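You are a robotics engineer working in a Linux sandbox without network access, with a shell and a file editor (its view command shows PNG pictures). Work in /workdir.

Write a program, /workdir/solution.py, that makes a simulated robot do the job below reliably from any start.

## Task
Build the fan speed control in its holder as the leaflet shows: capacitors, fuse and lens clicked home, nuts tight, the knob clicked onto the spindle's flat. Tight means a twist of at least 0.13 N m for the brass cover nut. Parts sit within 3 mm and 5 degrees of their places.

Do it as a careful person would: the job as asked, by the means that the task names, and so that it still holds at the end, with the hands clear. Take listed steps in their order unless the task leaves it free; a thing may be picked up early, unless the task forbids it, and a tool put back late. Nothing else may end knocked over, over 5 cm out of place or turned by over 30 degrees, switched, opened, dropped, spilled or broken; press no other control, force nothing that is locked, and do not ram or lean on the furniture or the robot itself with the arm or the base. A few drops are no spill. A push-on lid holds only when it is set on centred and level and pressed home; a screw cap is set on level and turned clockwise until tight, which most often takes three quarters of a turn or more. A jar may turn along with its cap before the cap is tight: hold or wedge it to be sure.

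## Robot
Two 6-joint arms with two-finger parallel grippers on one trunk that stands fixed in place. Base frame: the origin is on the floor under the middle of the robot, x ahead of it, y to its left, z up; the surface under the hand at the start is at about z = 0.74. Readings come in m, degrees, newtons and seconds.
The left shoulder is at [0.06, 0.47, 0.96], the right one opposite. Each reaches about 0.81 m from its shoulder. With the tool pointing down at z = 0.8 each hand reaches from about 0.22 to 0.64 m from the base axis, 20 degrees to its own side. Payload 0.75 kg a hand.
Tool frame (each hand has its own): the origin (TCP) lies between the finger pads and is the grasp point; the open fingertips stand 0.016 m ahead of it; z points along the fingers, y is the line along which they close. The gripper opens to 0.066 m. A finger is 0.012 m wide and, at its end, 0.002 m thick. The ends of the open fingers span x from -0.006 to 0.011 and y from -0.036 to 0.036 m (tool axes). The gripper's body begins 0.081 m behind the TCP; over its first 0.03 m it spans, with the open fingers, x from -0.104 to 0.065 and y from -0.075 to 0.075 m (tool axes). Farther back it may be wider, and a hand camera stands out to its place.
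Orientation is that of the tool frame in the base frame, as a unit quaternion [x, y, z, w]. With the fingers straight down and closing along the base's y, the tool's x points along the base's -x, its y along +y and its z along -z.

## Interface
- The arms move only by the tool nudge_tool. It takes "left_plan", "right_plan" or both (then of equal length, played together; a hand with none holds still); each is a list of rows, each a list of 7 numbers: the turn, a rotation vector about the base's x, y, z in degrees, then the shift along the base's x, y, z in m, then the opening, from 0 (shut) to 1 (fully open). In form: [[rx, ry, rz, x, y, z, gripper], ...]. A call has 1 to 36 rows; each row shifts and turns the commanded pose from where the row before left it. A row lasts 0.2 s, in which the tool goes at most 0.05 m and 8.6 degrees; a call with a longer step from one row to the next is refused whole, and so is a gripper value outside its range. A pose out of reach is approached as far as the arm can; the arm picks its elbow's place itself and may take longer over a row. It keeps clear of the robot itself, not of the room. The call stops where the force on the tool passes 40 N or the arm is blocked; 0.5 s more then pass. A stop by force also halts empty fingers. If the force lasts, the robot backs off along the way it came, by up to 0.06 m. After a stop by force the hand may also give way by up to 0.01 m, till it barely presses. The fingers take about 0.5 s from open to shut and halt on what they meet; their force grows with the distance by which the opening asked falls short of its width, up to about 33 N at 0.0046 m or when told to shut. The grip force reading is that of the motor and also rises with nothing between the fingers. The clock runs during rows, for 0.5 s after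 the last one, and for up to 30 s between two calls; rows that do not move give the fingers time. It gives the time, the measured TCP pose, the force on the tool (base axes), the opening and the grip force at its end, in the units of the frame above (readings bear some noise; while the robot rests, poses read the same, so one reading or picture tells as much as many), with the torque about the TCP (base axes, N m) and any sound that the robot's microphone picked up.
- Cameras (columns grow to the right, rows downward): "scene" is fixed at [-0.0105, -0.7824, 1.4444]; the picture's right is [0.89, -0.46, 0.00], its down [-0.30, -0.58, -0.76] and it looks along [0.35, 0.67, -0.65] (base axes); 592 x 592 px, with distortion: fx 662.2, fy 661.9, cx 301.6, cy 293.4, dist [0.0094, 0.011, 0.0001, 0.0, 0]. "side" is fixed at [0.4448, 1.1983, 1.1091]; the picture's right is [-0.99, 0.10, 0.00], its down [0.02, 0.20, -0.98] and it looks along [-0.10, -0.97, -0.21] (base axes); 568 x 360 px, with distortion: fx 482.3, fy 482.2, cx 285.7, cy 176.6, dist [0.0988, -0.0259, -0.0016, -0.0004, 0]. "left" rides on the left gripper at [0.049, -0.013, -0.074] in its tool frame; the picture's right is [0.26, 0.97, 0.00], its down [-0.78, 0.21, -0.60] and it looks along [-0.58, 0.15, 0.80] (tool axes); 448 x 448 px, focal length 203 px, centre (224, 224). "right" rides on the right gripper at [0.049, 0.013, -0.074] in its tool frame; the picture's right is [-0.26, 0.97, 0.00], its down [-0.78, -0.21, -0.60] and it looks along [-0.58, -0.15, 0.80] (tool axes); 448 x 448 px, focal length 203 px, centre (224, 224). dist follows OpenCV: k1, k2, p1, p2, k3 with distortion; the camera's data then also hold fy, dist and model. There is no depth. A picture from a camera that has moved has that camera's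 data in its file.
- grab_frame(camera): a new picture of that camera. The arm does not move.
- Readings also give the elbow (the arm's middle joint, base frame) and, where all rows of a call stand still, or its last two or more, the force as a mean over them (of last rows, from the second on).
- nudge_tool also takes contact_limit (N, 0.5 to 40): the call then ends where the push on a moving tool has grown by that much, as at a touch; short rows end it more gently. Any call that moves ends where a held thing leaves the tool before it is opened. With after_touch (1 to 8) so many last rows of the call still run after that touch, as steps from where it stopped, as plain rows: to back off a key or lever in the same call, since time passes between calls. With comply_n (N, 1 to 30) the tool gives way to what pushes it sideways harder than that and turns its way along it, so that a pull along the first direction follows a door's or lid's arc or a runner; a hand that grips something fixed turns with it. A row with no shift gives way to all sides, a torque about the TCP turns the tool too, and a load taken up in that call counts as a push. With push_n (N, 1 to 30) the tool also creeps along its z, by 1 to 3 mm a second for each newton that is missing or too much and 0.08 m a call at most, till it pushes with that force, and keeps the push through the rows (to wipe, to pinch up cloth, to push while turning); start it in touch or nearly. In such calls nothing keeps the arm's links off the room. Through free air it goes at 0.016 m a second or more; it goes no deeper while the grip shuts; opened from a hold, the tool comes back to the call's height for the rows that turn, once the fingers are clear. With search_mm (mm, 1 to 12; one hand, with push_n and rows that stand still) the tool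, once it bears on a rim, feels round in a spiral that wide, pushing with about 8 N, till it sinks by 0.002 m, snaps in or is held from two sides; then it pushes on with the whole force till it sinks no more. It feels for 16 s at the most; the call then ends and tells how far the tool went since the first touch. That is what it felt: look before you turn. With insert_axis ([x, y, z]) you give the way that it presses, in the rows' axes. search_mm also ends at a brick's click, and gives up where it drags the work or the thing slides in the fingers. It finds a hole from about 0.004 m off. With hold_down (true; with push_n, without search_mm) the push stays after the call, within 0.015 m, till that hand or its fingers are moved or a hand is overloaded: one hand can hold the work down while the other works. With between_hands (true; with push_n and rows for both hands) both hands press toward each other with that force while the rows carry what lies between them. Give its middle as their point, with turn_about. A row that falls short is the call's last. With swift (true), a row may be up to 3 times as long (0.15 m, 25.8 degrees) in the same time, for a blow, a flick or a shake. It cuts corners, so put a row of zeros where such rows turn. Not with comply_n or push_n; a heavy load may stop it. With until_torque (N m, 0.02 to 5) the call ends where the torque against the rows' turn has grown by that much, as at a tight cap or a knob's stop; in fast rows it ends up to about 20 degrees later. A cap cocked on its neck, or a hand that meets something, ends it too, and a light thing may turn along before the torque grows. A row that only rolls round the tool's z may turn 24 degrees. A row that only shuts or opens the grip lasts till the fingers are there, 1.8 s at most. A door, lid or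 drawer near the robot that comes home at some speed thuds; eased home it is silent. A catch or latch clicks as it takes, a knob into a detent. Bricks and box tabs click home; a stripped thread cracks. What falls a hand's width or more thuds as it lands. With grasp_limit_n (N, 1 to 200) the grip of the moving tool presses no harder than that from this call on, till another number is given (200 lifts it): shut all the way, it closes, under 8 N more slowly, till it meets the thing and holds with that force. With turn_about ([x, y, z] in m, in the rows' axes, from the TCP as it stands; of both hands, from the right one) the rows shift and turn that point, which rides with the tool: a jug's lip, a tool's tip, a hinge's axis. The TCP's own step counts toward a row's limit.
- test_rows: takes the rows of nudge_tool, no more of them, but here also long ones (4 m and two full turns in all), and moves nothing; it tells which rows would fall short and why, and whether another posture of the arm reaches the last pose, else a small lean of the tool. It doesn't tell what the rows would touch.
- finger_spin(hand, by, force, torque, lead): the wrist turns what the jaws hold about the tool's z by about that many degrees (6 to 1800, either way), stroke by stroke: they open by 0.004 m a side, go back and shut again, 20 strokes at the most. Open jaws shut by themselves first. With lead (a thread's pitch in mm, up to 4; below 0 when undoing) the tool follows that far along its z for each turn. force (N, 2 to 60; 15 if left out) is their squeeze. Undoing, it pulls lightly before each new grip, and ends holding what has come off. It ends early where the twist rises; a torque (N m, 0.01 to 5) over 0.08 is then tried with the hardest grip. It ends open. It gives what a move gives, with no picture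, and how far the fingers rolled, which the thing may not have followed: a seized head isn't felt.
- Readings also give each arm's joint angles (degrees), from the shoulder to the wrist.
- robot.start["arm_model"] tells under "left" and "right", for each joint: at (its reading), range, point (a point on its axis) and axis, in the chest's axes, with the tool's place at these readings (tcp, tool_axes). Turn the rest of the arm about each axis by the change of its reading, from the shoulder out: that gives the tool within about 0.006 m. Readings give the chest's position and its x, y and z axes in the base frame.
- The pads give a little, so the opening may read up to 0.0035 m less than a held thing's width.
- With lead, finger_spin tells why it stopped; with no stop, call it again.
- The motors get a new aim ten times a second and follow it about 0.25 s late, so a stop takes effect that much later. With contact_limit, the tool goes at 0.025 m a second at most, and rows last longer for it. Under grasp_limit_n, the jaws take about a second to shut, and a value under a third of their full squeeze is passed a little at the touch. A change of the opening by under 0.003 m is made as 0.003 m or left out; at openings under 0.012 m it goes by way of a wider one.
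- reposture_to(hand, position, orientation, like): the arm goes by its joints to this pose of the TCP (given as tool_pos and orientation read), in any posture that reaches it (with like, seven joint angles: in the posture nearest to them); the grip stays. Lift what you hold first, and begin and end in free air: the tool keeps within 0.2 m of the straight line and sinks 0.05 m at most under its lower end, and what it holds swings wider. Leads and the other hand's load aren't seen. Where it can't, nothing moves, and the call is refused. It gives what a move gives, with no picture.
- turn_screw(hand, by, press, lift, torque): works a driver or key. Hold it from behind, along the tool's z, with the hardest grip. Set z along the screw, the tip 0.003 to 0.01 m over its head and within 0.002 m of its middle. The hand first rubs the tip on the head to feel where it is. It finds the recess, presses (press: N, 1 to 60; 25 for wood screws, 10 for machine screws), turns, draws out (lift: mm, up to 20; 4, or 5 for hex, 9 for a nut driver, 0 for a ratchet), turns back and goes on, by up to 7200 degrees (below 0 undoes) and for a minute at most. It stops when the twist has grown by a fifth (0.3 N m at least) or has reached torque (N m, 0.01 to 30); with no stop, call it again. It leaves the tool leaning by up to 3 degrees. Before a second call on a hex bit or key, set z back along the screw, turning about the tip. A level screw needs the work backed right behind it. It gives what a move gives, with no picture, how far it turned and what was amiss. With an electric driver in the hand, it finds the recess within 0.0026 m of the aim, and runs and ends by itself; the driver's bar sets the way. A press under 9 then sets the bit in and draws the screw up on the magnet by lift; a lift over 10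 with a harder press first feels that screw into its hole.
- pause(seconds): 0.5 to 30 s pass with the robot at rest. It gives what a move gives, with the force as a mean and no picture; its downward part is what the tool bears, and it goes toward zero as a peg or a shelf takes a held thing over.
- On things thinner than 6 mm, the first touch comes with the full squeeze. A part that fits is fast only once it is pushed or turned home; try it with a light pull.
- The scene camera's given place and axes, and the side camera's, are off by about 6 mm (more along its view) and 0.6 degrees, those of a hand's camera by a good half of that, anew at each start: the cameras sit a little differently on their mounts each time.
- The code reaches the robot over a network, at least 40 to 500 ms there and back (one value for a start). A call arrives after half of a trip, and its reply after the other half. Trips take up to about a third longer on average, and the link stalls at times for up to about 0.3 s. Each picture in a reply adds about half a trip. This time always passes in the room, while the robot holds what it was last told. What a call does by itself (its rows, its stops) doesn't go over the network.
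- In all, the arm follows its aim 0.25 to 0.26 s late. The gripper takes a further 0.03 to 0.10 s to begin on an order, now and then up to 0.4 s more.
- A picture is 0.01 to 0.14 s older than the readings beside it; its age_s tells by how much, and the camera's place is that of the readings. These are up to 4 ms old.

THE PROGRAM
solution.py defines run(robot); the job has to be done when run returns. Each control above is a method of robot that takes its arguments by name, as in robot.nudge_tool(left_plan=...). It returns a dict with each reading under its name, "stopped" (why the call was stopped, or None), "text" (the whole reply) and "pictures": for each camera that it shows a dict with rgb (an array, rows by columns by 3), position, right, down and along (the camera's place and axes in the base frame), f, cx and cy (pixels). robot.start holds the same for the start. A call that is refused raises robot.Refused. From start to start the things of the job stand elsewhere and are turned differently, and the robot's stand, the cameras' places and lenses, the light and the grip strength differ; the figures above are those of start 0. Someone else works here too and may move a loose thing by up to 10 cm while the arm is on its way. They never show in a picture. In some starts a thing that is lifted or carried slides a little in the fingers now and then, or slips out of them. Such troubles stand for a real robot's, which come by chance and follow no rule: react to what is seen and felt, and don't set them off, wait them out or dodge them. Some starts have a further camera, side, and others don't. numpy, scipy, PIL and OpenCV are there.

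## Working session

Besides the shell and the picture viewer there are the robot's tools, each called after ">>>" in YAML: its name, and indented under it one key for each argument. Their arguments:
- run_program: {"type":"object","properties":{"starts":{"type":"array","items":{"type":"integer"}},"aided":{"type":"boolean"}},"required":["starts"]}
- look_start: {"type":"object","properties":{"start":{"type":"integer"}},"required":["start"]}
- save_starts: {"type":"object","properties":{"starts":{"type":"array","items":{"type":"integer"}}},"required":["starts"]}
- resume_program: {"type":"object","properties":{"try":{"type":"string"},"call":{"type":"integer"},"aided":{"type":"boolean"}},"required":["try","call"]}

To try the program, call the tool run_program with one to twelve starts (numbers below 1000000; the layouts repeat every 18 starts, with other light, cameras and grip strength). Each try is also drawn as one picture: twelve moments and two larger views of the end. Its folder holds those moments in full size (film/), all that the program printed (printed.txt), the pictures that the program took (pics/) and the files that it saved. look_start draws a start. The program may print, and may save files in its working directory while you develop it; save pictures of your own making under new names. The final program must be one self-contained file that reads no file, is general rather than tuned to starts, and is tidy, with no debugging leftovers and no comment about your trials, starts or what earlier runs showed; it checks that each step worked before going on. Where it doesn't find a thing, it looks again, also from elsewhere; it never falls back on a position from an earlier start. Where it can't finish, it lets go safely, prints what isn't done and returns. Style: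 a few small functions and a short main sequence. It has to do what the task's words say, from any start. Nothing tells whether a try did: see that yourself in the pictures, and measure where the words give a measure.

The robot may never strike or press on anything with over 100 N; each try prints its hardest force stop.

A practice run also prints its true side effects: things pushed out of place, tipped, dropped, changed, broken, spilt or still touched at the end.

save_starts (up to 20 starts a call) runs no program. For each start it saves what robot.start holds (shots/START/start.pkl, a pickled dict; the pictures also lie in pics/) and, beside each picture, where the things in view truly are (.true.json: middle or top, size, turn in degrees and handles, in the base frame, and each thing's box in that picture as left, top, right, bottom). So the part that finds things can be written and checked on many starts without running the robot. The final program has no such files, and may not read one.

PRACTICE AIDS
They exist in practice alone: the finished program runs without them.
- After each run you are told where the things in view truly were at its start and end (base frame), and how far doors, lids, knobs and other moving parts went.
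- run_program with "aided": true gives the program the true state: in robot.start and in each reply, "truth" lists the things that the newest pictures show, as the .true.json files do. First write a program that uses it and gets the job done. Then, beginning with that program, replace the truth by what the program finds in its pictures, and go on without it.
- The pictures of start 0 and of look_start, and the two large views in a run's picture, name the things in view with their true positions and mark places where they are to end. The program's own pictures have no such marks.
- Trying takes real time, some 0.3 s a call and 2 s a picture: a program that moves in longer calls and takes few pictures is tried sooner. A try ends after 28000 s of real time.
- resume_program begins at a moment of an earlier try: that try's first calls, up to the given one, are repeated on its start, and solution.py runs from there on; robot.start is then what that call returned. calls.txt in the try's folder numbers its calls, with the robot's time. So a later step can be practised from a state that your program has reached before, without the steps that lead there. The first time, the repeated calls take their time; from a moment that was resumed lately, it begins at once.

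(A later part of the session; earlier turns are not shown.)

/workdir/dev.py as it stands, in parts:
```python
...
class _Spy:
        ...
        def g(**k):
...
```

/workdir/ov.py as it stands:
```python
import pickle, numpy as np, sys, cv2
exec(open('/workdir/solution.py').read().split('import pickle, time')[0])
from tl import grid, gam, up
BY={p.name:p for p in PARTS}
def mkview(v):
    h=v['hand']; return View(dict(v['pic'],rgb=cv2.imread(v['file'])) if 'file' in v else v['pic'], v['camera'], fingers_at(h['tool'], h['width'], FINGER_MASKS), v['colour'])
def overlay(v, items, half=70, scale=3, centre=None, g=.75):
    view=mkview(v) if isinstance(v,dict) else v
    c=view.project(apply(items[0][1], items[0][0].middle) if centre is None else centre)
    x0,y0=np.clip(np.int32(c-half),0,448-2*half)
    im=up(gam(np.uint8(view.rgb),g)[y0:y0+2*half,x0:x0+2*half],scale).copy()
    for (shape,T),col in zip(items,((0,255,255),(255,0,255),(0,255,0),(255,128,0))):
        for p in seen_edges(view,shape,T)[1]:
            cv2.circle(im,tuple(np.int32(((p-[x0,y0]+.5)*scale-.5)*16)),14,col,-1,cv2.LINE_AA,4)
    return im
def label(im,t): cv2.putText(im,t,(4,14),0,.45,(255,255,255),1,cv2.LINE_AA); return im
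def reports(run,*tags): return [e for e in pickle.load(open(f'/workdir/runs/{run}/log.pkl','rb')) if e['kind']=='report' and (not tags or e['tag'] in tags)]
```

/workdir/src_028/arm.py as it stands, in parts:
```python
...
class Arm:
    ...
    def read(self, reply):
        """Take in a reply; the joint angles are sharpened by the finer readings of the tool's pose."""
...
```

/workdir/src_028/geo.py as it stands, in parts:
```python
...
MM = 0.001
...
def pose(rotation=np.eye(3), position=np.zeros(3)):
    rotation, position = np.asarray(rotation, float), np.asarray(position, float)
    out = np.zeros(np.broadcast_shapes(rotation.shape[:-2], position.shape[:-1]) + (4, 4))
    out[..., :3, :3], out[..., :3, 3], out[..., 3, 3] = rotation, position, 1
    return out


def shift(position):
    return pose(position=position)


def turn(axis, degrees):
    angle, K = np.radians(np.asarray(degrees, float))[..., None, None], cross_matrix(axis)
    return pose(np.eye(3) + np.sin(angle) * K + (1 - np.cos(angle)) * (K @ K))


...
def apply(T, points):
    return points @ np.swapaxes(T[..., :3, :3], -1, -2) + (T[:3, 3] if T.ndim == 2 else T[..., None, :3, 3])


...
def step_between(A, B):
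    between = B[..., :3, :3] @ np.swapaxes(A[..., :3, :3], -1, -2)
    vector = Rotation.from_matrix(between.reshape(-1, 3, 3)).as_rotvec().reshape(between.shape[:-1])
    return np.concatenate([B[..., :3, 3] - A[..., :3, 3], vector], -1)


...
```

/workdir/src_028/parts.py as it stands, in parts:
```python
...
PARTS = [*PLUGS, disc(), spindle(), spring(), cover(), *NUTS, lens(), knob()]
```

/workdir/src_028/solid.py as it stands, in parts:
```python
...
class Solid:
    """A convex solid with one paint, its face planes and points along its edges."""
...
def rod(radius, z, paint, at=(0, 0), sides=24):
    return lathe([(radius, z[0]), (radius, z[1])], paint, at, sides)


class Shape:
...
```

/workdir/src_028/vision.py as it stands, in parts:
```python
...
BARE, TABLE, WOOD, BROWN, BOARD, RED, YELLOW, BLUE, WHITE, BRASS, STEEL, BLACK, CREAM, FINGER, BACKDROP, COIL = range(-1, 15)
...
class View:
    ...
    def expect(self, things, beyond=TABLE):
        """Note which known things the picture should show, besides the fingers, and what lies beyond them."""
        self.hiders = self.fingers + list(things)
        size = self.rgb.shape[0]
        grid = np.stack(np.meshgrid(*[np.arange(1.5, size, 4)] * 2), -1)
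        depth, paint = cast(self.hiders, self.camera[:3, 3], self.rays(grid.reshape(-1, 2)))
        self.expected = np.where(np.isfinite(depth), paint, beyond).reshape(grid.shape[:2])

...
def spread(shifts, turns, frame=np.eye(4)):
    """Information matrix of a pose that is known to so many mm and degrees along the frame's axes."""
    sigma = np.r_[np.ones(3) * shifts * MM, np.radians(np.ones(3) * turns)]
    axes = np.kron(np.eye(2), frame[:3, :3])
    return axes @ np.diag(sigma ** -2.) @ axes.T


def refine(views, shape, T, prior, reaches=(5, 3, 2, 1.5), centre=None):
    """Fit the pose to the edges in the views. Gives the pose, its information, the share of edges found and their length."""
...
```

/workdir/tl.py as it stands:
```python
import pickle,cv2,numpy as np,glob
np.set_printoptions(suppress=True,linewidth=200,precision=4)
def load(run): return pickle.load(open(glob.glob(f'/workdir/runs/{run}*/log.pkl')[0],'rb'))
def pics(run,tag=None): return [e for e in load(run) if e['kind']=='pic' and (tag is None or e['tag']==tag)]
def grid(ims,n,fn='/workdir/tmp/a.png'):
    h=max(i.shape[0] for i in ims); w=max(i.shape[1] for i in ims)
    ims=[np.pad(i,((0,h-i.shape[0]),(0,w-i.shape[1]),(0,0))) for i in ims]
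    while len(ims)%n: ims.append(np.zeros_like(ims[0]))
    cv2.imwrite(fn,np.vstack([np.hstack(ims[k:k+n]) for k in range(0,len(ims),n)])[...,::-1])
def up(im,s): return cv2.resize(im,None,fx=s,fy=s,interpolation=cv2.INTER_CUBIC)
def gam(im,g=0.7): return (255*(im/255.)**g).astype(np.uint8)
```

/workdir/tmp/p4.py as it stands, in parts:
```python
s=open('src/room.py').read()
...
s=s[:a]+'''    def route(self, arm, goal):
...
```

View /workdir/tmp/a.png

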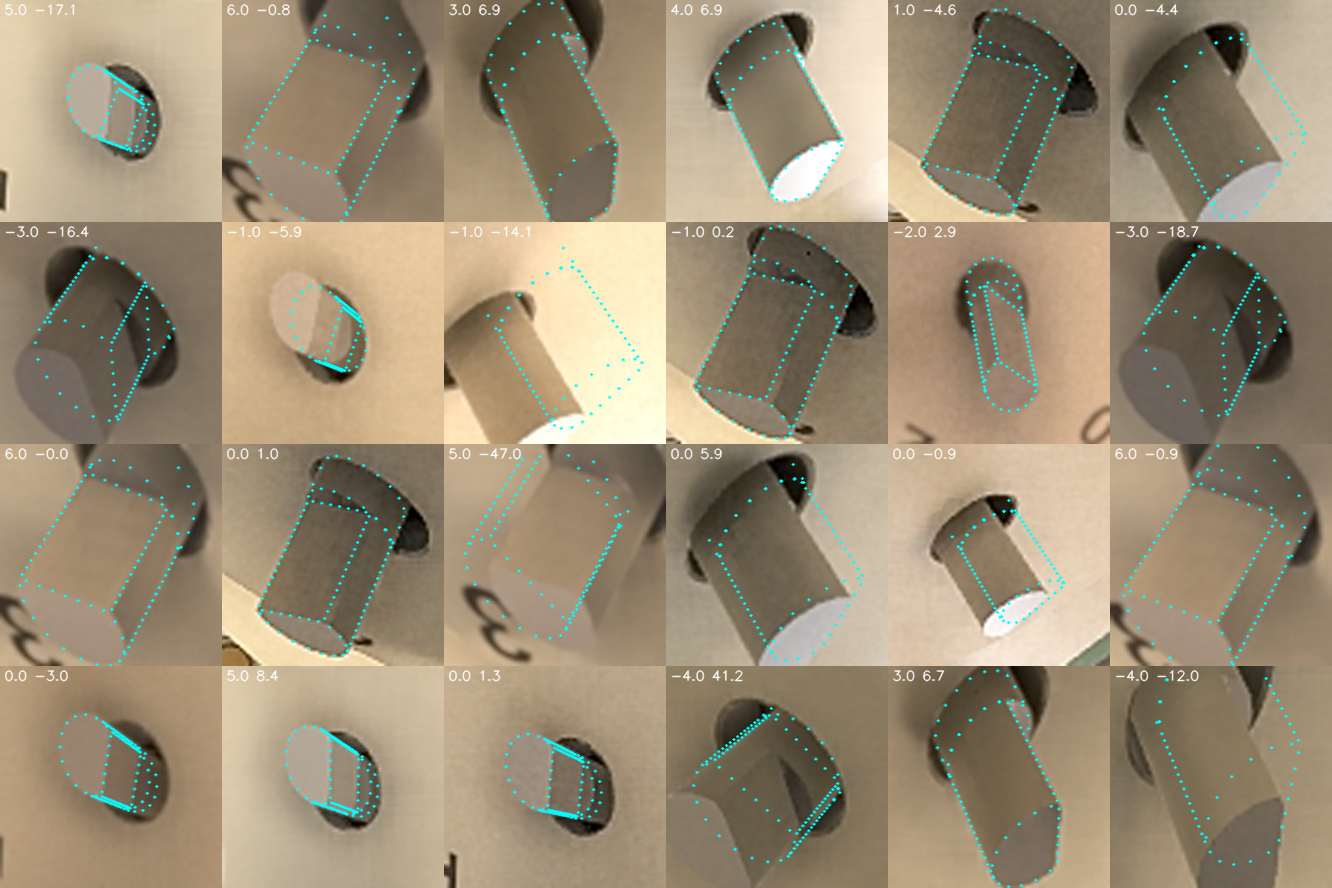

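```bash
cd /workdir; cat > tmp/sh.py <<'EOF'
from ov import *
rows=pickle.load(open('tmp/sg.pkl','rb'))
def model(r=2.95,flat=1.3,step=46.5,top=58.5,paint=STEEL):
    a=np.arccos(-flat/r); ring=[(r*np.cos(t),r*np.sin(t)) for t in np.linspace(-a,a,13)]
    return Shape([Solid([(*p,z) for p in ring for z in (step,top)],paint,.6), rod(r,(42,step),paint,sides=18)])
PR=spread((1.5,1.5,1),(1,1,15))
def measure(view,B,shape,yaws=(-12,0,12)):
    home=B@PARTS[5].place@shift(52*MM*Z); shape=Shape([Solid(s.corners/MM-52*Z,s.paint,.6) for s in shape.solids])
    fits=[refine([view],shape,shift([x*MM,y*MM,0])@home,spread((2,2,1),(1,1,3)),(7,4,2)) for x,y in product((-2,0,2),repeat=2)]
    T=max(fits,key=lambda f:f.share).pose
    fits=[refine([view],shape,T@turn(Z,y),PR,(4,3,2,1.5,1.5)) for y in yaws]
    f=max(fits,key=lambda f:f.share)
    sig=np.degrees(np.sqrt(np.linalg.inv(f.information+PR)[5,5]))
    return f._replace(pose=f.pose@shift(-52*MM*Z)),np.degrees(step_between(home,f.pose)[5]),sig
def prep(r,gain=2.5):
    v=mkview(r['v']); v.expect([(BY['cover'].shape,r['B'])]); v.rgb*=gain**2; v.maps[STEEL]=np.full((448,448),255,np.uint8); v.maps[CREAM]=v.maps[STEEL]; return v
def pick_rows(n,seed=1,zmax=.075):
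    rng=np.random.default_rng(seed); sel=[r for r in rows if r['z']<zmax]; groups={}
    for r in sel: groups.setdefault((r['run'],round(r['az']/25),round(r['el']/15)),[]).append(r)
    sel=[g[k] for g in groups.values() for k in rng.permutation(len(g))[:2]]
    return [sel[k] for k in sorted(rng.permutation(len(sel))[:n])]
if __name__=='__main__':
    sel=pick_rows(30)
    S=model(); tiles=[]
    for r in sel:
        v=prep(r); f,y,sig=measure(v,r['B'],S)
        by=np.degrees(np.arctan2(r['B'][1,0],r['B'][0,0]))
        print(r['run'],f"az{r['az']:.0f} el{r['el']:.0f} z{r['z']*1e3:.0f} truth {r['yaw']+90} err {y+by-r['yaw']-90:.1f} sig {sig:.1f} share {f.share:.2f}")
        tiles.append(label(overlay(mkview(r['v']),[(S,f.pose)],half=37,scale=3,centre=apply(f.pose,53*MM*Z)),f"{r['yaw']+90} {y+by:.1f}"))
    while len(tiles)%6: tiles.append(0*tiles[0])
    cv2.imwrite('tmp/a.png',np.vstack([np.hstack(tiles[k:k+6]) for k in range(0,len(tiles),6)])[...,::-1])
EOF
time ./py tmp/sh.py
```

```text
019_start1 az138 el33 z51 truth 1.0 err -4.5 sig 1.3 share 0.80
019_start10 az179 el69 z62 truth -5.0 err -1.7 sig 2.5 share 0.76
019_start11 az-108 el56 z46 truth 2.0 err -5.5 sig 1.0 share 0.76
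019_start14 az178 el75 z66 truth 5.0 err -2.4 sig 2.9 share 0.81
019_start14 az-177 el74 z67 truth 4.0 err -2.1 sig 2.8 share 0.80
019_start17 az-147 el61 z46 truth -4.0 err 1.9 sig 1.1 share 0.81
019_start2 az144 el42 z41 truth 5.0 err -4.1 sig 0.9 share 0.76
019_start2 az143 el44 z41 truth 4.0 err -4.0 sig 0.9 share 0.73
019_start5 az173 el74 z60 truth -1.0 err -3.2 sig 2.8 share 0.73
019_start5 az172 el74 z61 truth -1.0 err -1.1 sig 2.5 share 0.78
019_start5 az-19 el42 z68 truth -1.0 err 3.5 sig 4.8 share 0.80
019_start6 az-178 el75 z64 truth 0.0 err 1.8 sig 2.8 share 0.78
019_start6 az-178 el74 z64 truth 0.0 err 1.6 sig 2.8 share 0.80
019_start6 az-23 el34 z68 truth 0.0 err 29.0 sig 3.2 share 0.73
019_start6 az-25 el32 z66 truth -1.0 err 2.6 sig 6.5 share 0.83
021_start2 az147 el43 z44 truth 5.0 err -4.1 sig 1.1 share 0.72
027_start2 az144 el43 z41 truth 5.0 err -3.6 sig 0.9 share 0.74
028_start36 az-9 el53 z75 truth 8.0 err 0.8 sig 5.3 share 0.82
028_start36 az-9 el51 z73 truth 9.0 err -0.9 sig 4.5 share 0.81
028_start40 az111 el45 z60 truth -14.0 err -2.8 sig 1.3 share 0.79
028_start44 az-15 el49 z69 truth 2.0 err -3.4 sig 4.9 share 0.82
028_start46 az-41 el39 z46 truth 0.0 err -7.8 sig 3.2 share 0.85
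028_start46 az-40 el37 z46 truth 0.0 err -8.3 sig 3.4 share 0.85
028_start49 az-168 el30 z67 truth -3.0 err 4.9 sig 3.0 share 0.72
028_start49 az-132 el55 z67 truth -2.0 err 0.7 sig 1.8 share 0.72
028_start51 az176 el76 z62 truth -1.0 err 2.2 sig 2.6 share 0.76
028_start52 az-171 el38 z69 truth -3.0 err 9.5 sig 2.7 share 0.74
028_start52 az-171 el38 z68 truth -3.0 err 8.2 sig 2.8 share 0.73
028_start52 az-105 el61 z59 truth -4.0 err -0.8 sig 1.4 share 0.73
028_start52 az155 el43 z75 truth -5.0 err -7.2 sig 3.8 share 0.74
real	0m16.170s
user	0m15.295s
sys	0m0.437s
```

View /workdir/tmp/a.png

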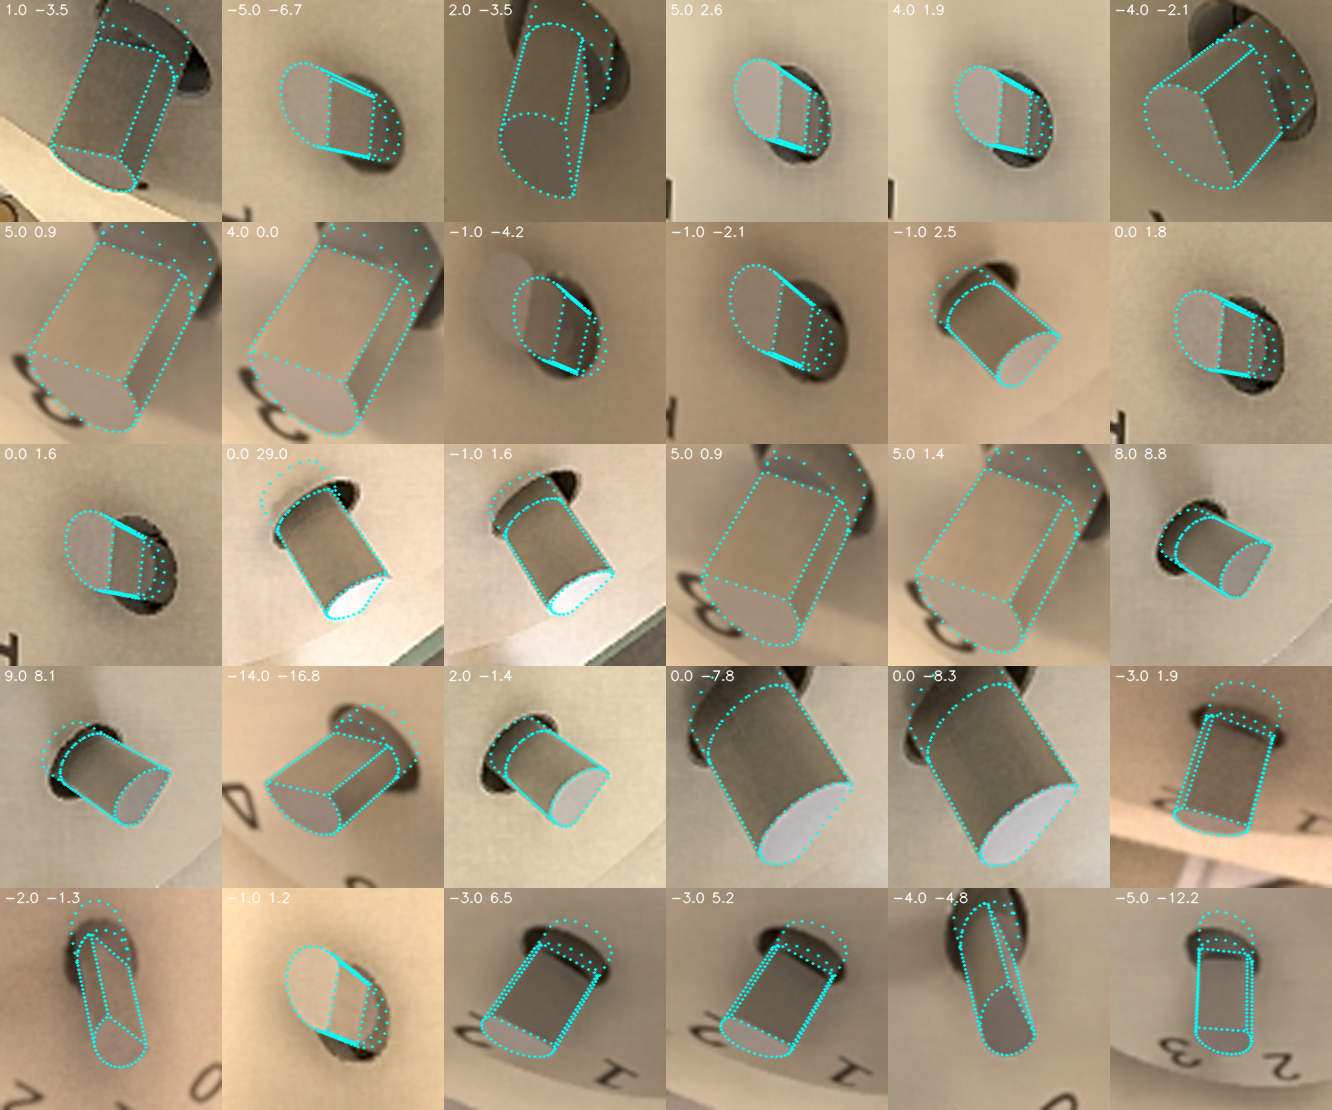

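```bash
cd /workdir; cat > tmp/si.py <<'EOF'
exec(open('tmp/sh.py').read().split("if __name__")[0])
sel=pick_rows(44,2); views=[prep(r) for r in sel]; S=model()
T0=[measure(v,r['B'],S)[0].pose for v,r in zip(views,sel)]
def prism(r,flat,step,top=58.5,keep_step=True,n=13):
    a=np.arccos(-flat/r); ring=[(r*np.cos(t),r*np.sin(t)) for t in np.linspace(-a,a,n)]
    s=Shape([Solid([(*p,z-52) for p in ring for z in (step,top)],STEEL,.6)])
    low=(s.edges[:,0,2]<(step-52+.01)*MM)
    s.edges=s.edges[~low|(keep_step&(s.edges[:,0,0]<(-flat+.01)*MM))]
    return s
def score(shape,prior=PR):
    errs,sh,sg=[],[],[]
    for v,r,T in zip(views,sel,T0):
        home=r['B']@PARTS[5].place; by=np.degrees(np.arctan2(r['B'][1,0],r['B'][0,0]))
        base=pose(home[:3,:3],apply(T,52*MM*Z))
        f=max((refine([v],shape,base@turn(Z,y),prior,(4,3,2,1.5,1.5)) for y in (-12,0,12)),key=lambda f:f.share)
        errs.append(np.degrees(step_between(home,f.pose)[5])+by-r['yaw']-90); sh.append(f.share); sg.append(np.degrees(np.sqrt(np.linalg.inv(f.information+prior)[5,5])))
    return np.array(errs),np.array(sh),np.array(sg)
if __name__=='__main__':
  for r,flat,step,ks in [(2.95,1.3,46.5,1),(2.95,1.3,46.5,0),(2.95,1.5,46.5,1),(2.95,1.1,46.5,1),(2.8,1.3,46.5,1),(3.1,1.3,46.5,1),(2.95,1.3,47.2,1),(2.95,1.3,45.8,1),(3,1.5,47,1)]:
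    e,s,g=score(prism(r,flat,step,keep_step=bool(ks))); good=g<3
    print(r,flat,step,ks,'share %.3f'%s.mean(),'n',good.sum(),'rms %.2f med %.2f'%(np.sqrt((e[good]**2).mean()),np.median(abs(e[good]))),'all med %.2f'%np.median(abs(e)),flush=True)
EOF
time ./py tmp/si.py
```

```text
2.95 1.3 46.5 1 share 0.785 n 31 rms 2.23 med 1.66 all med 1.62
2.95 1.3 46.5 0 share 0.791 n 22 rms 2.82 med 1.65 all med 1.77
2.95 1.5 46.5 1 share 0.777 n 28 rms 4.62 med 3.44 all med 3.31
2.95 1.1 46.5 1 share 0.777 n 31 rms 4.74 med 1.02 all med 1.40
2.8 1.3 46.5 1 share 0.754 n 28 rms 3.64 med 1.71 all med 2.55
3.1 1.3 46.5 1 share 0.789 n 32 rms 2.02 med 1.42 all med 1.84
2.95 1.3 47.2 1 share 0.792 n 31 rms 2.71 med 1.78 all med 1.69
2.95 1.3 45.8 1 share 0.774 n 31 rms 3.71 med 1.52 all med 1.46
3 1.5 47 1 share 0.785 n 31 rms 3.89 med 3.30 all med 2.95
real	0m38.656s
user	0m37.404s
sys	0m0.402s
```

```bash
cd /workdir; cat > tmp/sj.py <<'EOF'
exec(open('tmp/si.py').read().split("if __name__=='__main__':\n  for")[0])
for r,flat,step in [(3,1.2,46.8),(3.05,1.2,46.8),(3.05,1.3,46.8),(3,1.1,46.8),(3.1,1.2,47.1)]:
    e,s,g=score(prism(r,flat,step)); good=g<3
    print(r,flat,step,'share %.3f'%s.mean(),'n',good.sum(),'rms %.2f med %.2f'%(np.sqrt((e[good]**2).mean()),np.median(abs(e[good]))),'all med %.2f'%np.median(abs(e)),flush=True)
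e,s,g=score(prism(3.05,1.2,46.8))
for k in np.argsort([r['az']%360 for r in sel]):
    r=sel[k]; print(r['run'],f"az{r['az']%360:.0f} el{r['el']:.0f} z{r['z']*1e3:.0f} truth {r['yaw']+90} err {e[k]:.1f} sig {g[k]:.1f} share {s[k]:.2f}")
EOF
time ./py tmp/sj.py
```

```text
3 1.2 46.8 share 0.795 n 31 rms 1.52 med 1.19 all med 1.21
3.05 1.2 46.8 share 0.795 n 32 rms 2.43 med 1.19 all med 1.20
3.05 1.3 46.8 share 0.794 n 33 rms 2.88 med 1.70 all med 1.58
3 1.1 46.8 share 0.788 n 32 rms 1.73 med 0.99 all med 1.29
3.1 1.2 47.1 share 0.790 n 33 rms 2.42 med 1.37 all med 1.66
028_start40 az111 el46 z60 truth -15.0 err 0.5 sig 1.2 share 0.79
027_start2 az123 el33 z49 truth 3.0 err -0.4 sig 0.8 share 0.83
027_start2 az124 el34 z50 truth 2.0 err -0.4 sig 0.9 share 0.81
028_start45 az124 el35 z44 truth 0.0 err -1.1 sig 0.8 share 0.79
019_start1 az134 el32 z47 truth 0.0 err -1.2 sig 1.0 share 0.84
021_start2 az147 el43 z44 truth 5.0 err -1.2 sig 1.1 share 0.77
028_start45 az150 el47 z39 truth 1.0 err -1.4 sig 1.1 share 0.63
028_start52 az157 el43 z75 truth -4.0 err -9.8 sig 4.0 share 0.78
019_start5 az175 el74 z61 truth 0.0 err -2.1 sig 2.4 share 0.83
019_start5 az176 el74 z62 truth -1.0 err -1.2 sig 2.5 share 0.85
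028_start51 az176 el76 z62 truth -1.0 err 2.0 sig 2.5 share 0.84
019_start10 az178 el70 z64 truth -4.0 err 0.6 sig 2.6 share 0.80
028_start51 az179 el77 z62 truth -1.0 err 0.8 sig 2.5 share 0.85
019_start10 az179 el69 z62 truth -5.0 err 1.0 sig 2.5 share 0.77
019_start14 az180 el75 z67 truth 4.0 err -2.9 sig 2.8 share 0.85
019_start10 az180 el68 z62 truth -4.0 err 0.6 sig 2.5 share 0.78
028_start48 az181 el35 z71 truth -4.0 err 4.6 sig 4.0 share 0.76
019_start10 az186 el68 z66 truth -4.0 err 1.5 sig 2.7 share 0.79
028_start52 az189 el39 z69 truth -3.0 err 5.4 sig 2.9 share 0.76
019_start6 az190 el75 z71 truth 0.0 err 3.7 sig 3.2 share 0.83
028_start49 az192 el31 z68 truth -3.0 err 8.7 sig 3.7 share 0.77
028_start49 az216 el58 z53 truth 3.0 err -1.1 sig 1.7 share 0.68
019_start17 az217 el58 z47 truth -5.0 err -1.5 sig 1.0 share 0.82
028_start49 az228 el55 z67 truth -2.0 err -0.5 sig 1.8 share 0.76
028_start52 az228 el62 z44 truth -3.0 err 0.0 sig 0.9 share 0.80
028_start48 az244 el57 z50 truth -5.0 err -1.1 sig 1.2 share 0.72
028_start49 az245 el37 z64 truth -2.0 err 1.1 sig 1.4 share 0.78
019_start11 az247 el56 z44 truth 3.0 err -3.5 sig 0.9 share 0.73
019_start11 az247 el56 z43 truth 3.0 err -4.3 sig 1.0 share 0.72
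019_start11 az249 el56 z48 truth 3.0 err -0.3 sig 1.0 share 0.77
019_start11 az249 el56 z43 truth 3.0 err -8.6 sig 0.8 share 0.70
028_start52 az255 el61 z59 truth -4.0 err -1.2 sig 1.4 share 0.75
019_start17 az275 el54 z71 truth -4.0 err 1.0 sig 2.8 share 0.84
019_start14 az277 el52 z63 truth 6.0 err 1.7 sig 2.2 share 0.82
019_start11 az292 el46 z44 truth 3.0 err 2.5 sig 1.7 share 0.85
028_start52 az295 el51 z41 truth -3.0 err 2.5 sig 1.8 share 0.82
019_start14 az311 el35 z56 truth 4.0 err 0.6 sig 3.4 share 0.83
019_start14 az312 el38 z55 truth 4.0 err 0.7 sig 3.2 share 0.86
028_start46 az319 el40 z47 truth 0.0 err 1.8 sig 3.7 share 0.82
028_start51 az321 el34 z52 truth -1.0 err 6.4 sig 4.3 share 0.83
019_start6 az334 el35 z69 truth -1.0 err 0.2 sig 7.2 share 0.85
019_start6 az336 el34 z68 truth -1.0 err -8.6 sig 6.3 share 0.84
019_start5 az340 el41 z67 truth -1.0 err -0.0 sig 5.8 share 0.83
028_start36 az350 el51 z72 truth 9.0 err -2.3 sig 5.2 share 0.85
real	0m30.869s
user	0m29.959s
sys	0m0.417s
```

```bash
cd /workdir; cat ed.py; cat src/geo.py; grep -n "pointed\|play\|NUTS\|PARTS\[" src/*.py | cut -c1-150
```

```text
import os
def sub(path, old, new, count=1):
    if not os.path.exists(path) or os.path.isdir(path): path = f'/workdir/src/{path}.py'
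    s = open(path).read()
    assert old in s, (path, old)
    open(path, 'w').write(s.replace(old, new, count))
from collections import namedtuple
from contextlib import contextmanager
from functools import cached_property
from itertools import product

import numpy as np
import cv2
from scipy.optimize import least_squares
from scipy.spatial import ConvexHull
from scipy.spatial.transform import Rotation

MM = 0.001
X, Y, Z = np.eye(3)


# ---------------------------------------------------------------- poses (4 x 4, single or stacked)

def unit(v):
    return v / np.maximum(np.linalg.norm(v, axis=-1, keepdims=True), 1e-12)


def pose(rotation=np.eye(3), position=np.zeros(3)):
    rotation, position = np.asarray(rotation, float), np.asarray(position, float)
    out = np.zeros(np.broadcast_shapes(rotation.shape[:-2], position.shape[:-1]) + (4, 4))
    out[..., :3, :3], out[..., :3, 3], out[..., 3, 3] = rotation, position, 1
    return out


def shift(position):
    return pose(position=position)


def turn(axis, degrees):
    angle, K = np.radians(np.asarray(degrees, float))[..., None, None], cross_matrix(axis)
    return pose(np.eye(3) + np.sin(angle) * K + (1 - np.cos(angle)) * (K @ K))


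def turn_at(point, degrees):
    """A turn about the vertical at the point."""
    return shift(point) @ turn(Z, degrees) @ shift(-point)


def inverse(T):
    back = np.swapaxes(T[..., :3, :3], -1, -2)
    return pose(back, -(back @ T[..., :3, 3:])[..., 0])


def apply(T, points):
    return points @ np.swapaxes(T[..., :3, :3], -1, -2) + (T[:3, 3] if T.ndim == 2 else T[..., None, :3, 3])


def nudged(T, step):
    """T shifted by step[:3] and turned about its own origin by the rotation vector step[3:]."""
    return pose(Rotation.from_rotvec(step[3:]).as_matrix() @ T[:3, :3], T[:3, 3] + step[:3])


def step_between(A, B):
    between = B[..., :3, :3] @ np.swapaxes(A[..., :3, :3], -1, -2)
    vector = Rotation.from_matrix(between.reshape(-1, 3, 3)).as_rotvec().reshape(between.shape[:-1])
    return np.concatenate([B[..., :3, 3] - A[..., :3, 3], vector], -1)


def cross_matrix(v):
    return np.array([[0, -v[2], v[1]], [v[2], 0, -v[0]], [-v[1], v[0], 0]])
src/find.py:177:    if part.pointed:
src/find.py:178:        pointed = [max(fit.pose @ turn(Z, np.arange(0, 360, 8)), key=lambda T: line_evidence(views, part, T)) for fit in fits]
src/find.py:179:        fits = [refine(views, part.shape, T, free if k else level, reaches[1:]) for k, T in enumerate(pointed)]
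src/find.py:187:    elif part.pointed:
src/main.py:14:    if part.play:
src/main.py:46:    if part in NUTS:
src/parts.py:27:    wiggle: degrees by which to feel for its key, for each mm of feeling sideways. play: degrees by which it turns either way on its k
src/parts.py:30:    def __init__(self, name, solids, place, twins, rests, grasps, entry, slack=2.5, clicks=False, wiggle=0, play=0, stops=(0,), lines=
src/parts.py:32:        self.entry, self.slack, self.wiggle, self.play, self.round = entry * MM, slack * MM, wiggle, play, twins > 2
src/parts.py:37:        self.pointed = len(lines) == 1
src/parts.py:38:        self.look_alikes = turn(Z, np.arange(0, 360, 15)) if self.pointed else self.twins
src/parts.py:139:    return Part('knob', solids, at(0, -38, 47), 1, [UP], grasps, 13, clicks=True, wiggle=3.5, play=12, lines=[((4.5, 0, 17.9), (12, 0
src/parts.py:144:NUTS = [nut('near nut', -44), nut('far nut', 44)]
src/parts.py:145:PARTS = [*PLUGS, disc(), spindle(), spring(), cover(), *NUTS, lens(), knob()]
src/work.py:92:            arm.glide(shift(lift_for(part or PARTS[0]) * Z) @ arm.tool, .2)
src/work.py:178:            report('pointing', angle, off, turned, truth_of(part, shift(foot)), truth_of(PARTS[5], shift(foot)), arm.force)
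src/work.py:188:    A part with play is first turned through all of it, which brings what it sits on to the middle."""
src/work.py:189:    arm, bottom, centred = stroke.arm, part.entry + HOVER, not part.play
src/work.py:194:            stroke.correct(np.r_[0 * Z, np.radians(point_to(room, arm, part, (part.play, -part.play, 0))) * Z])
```

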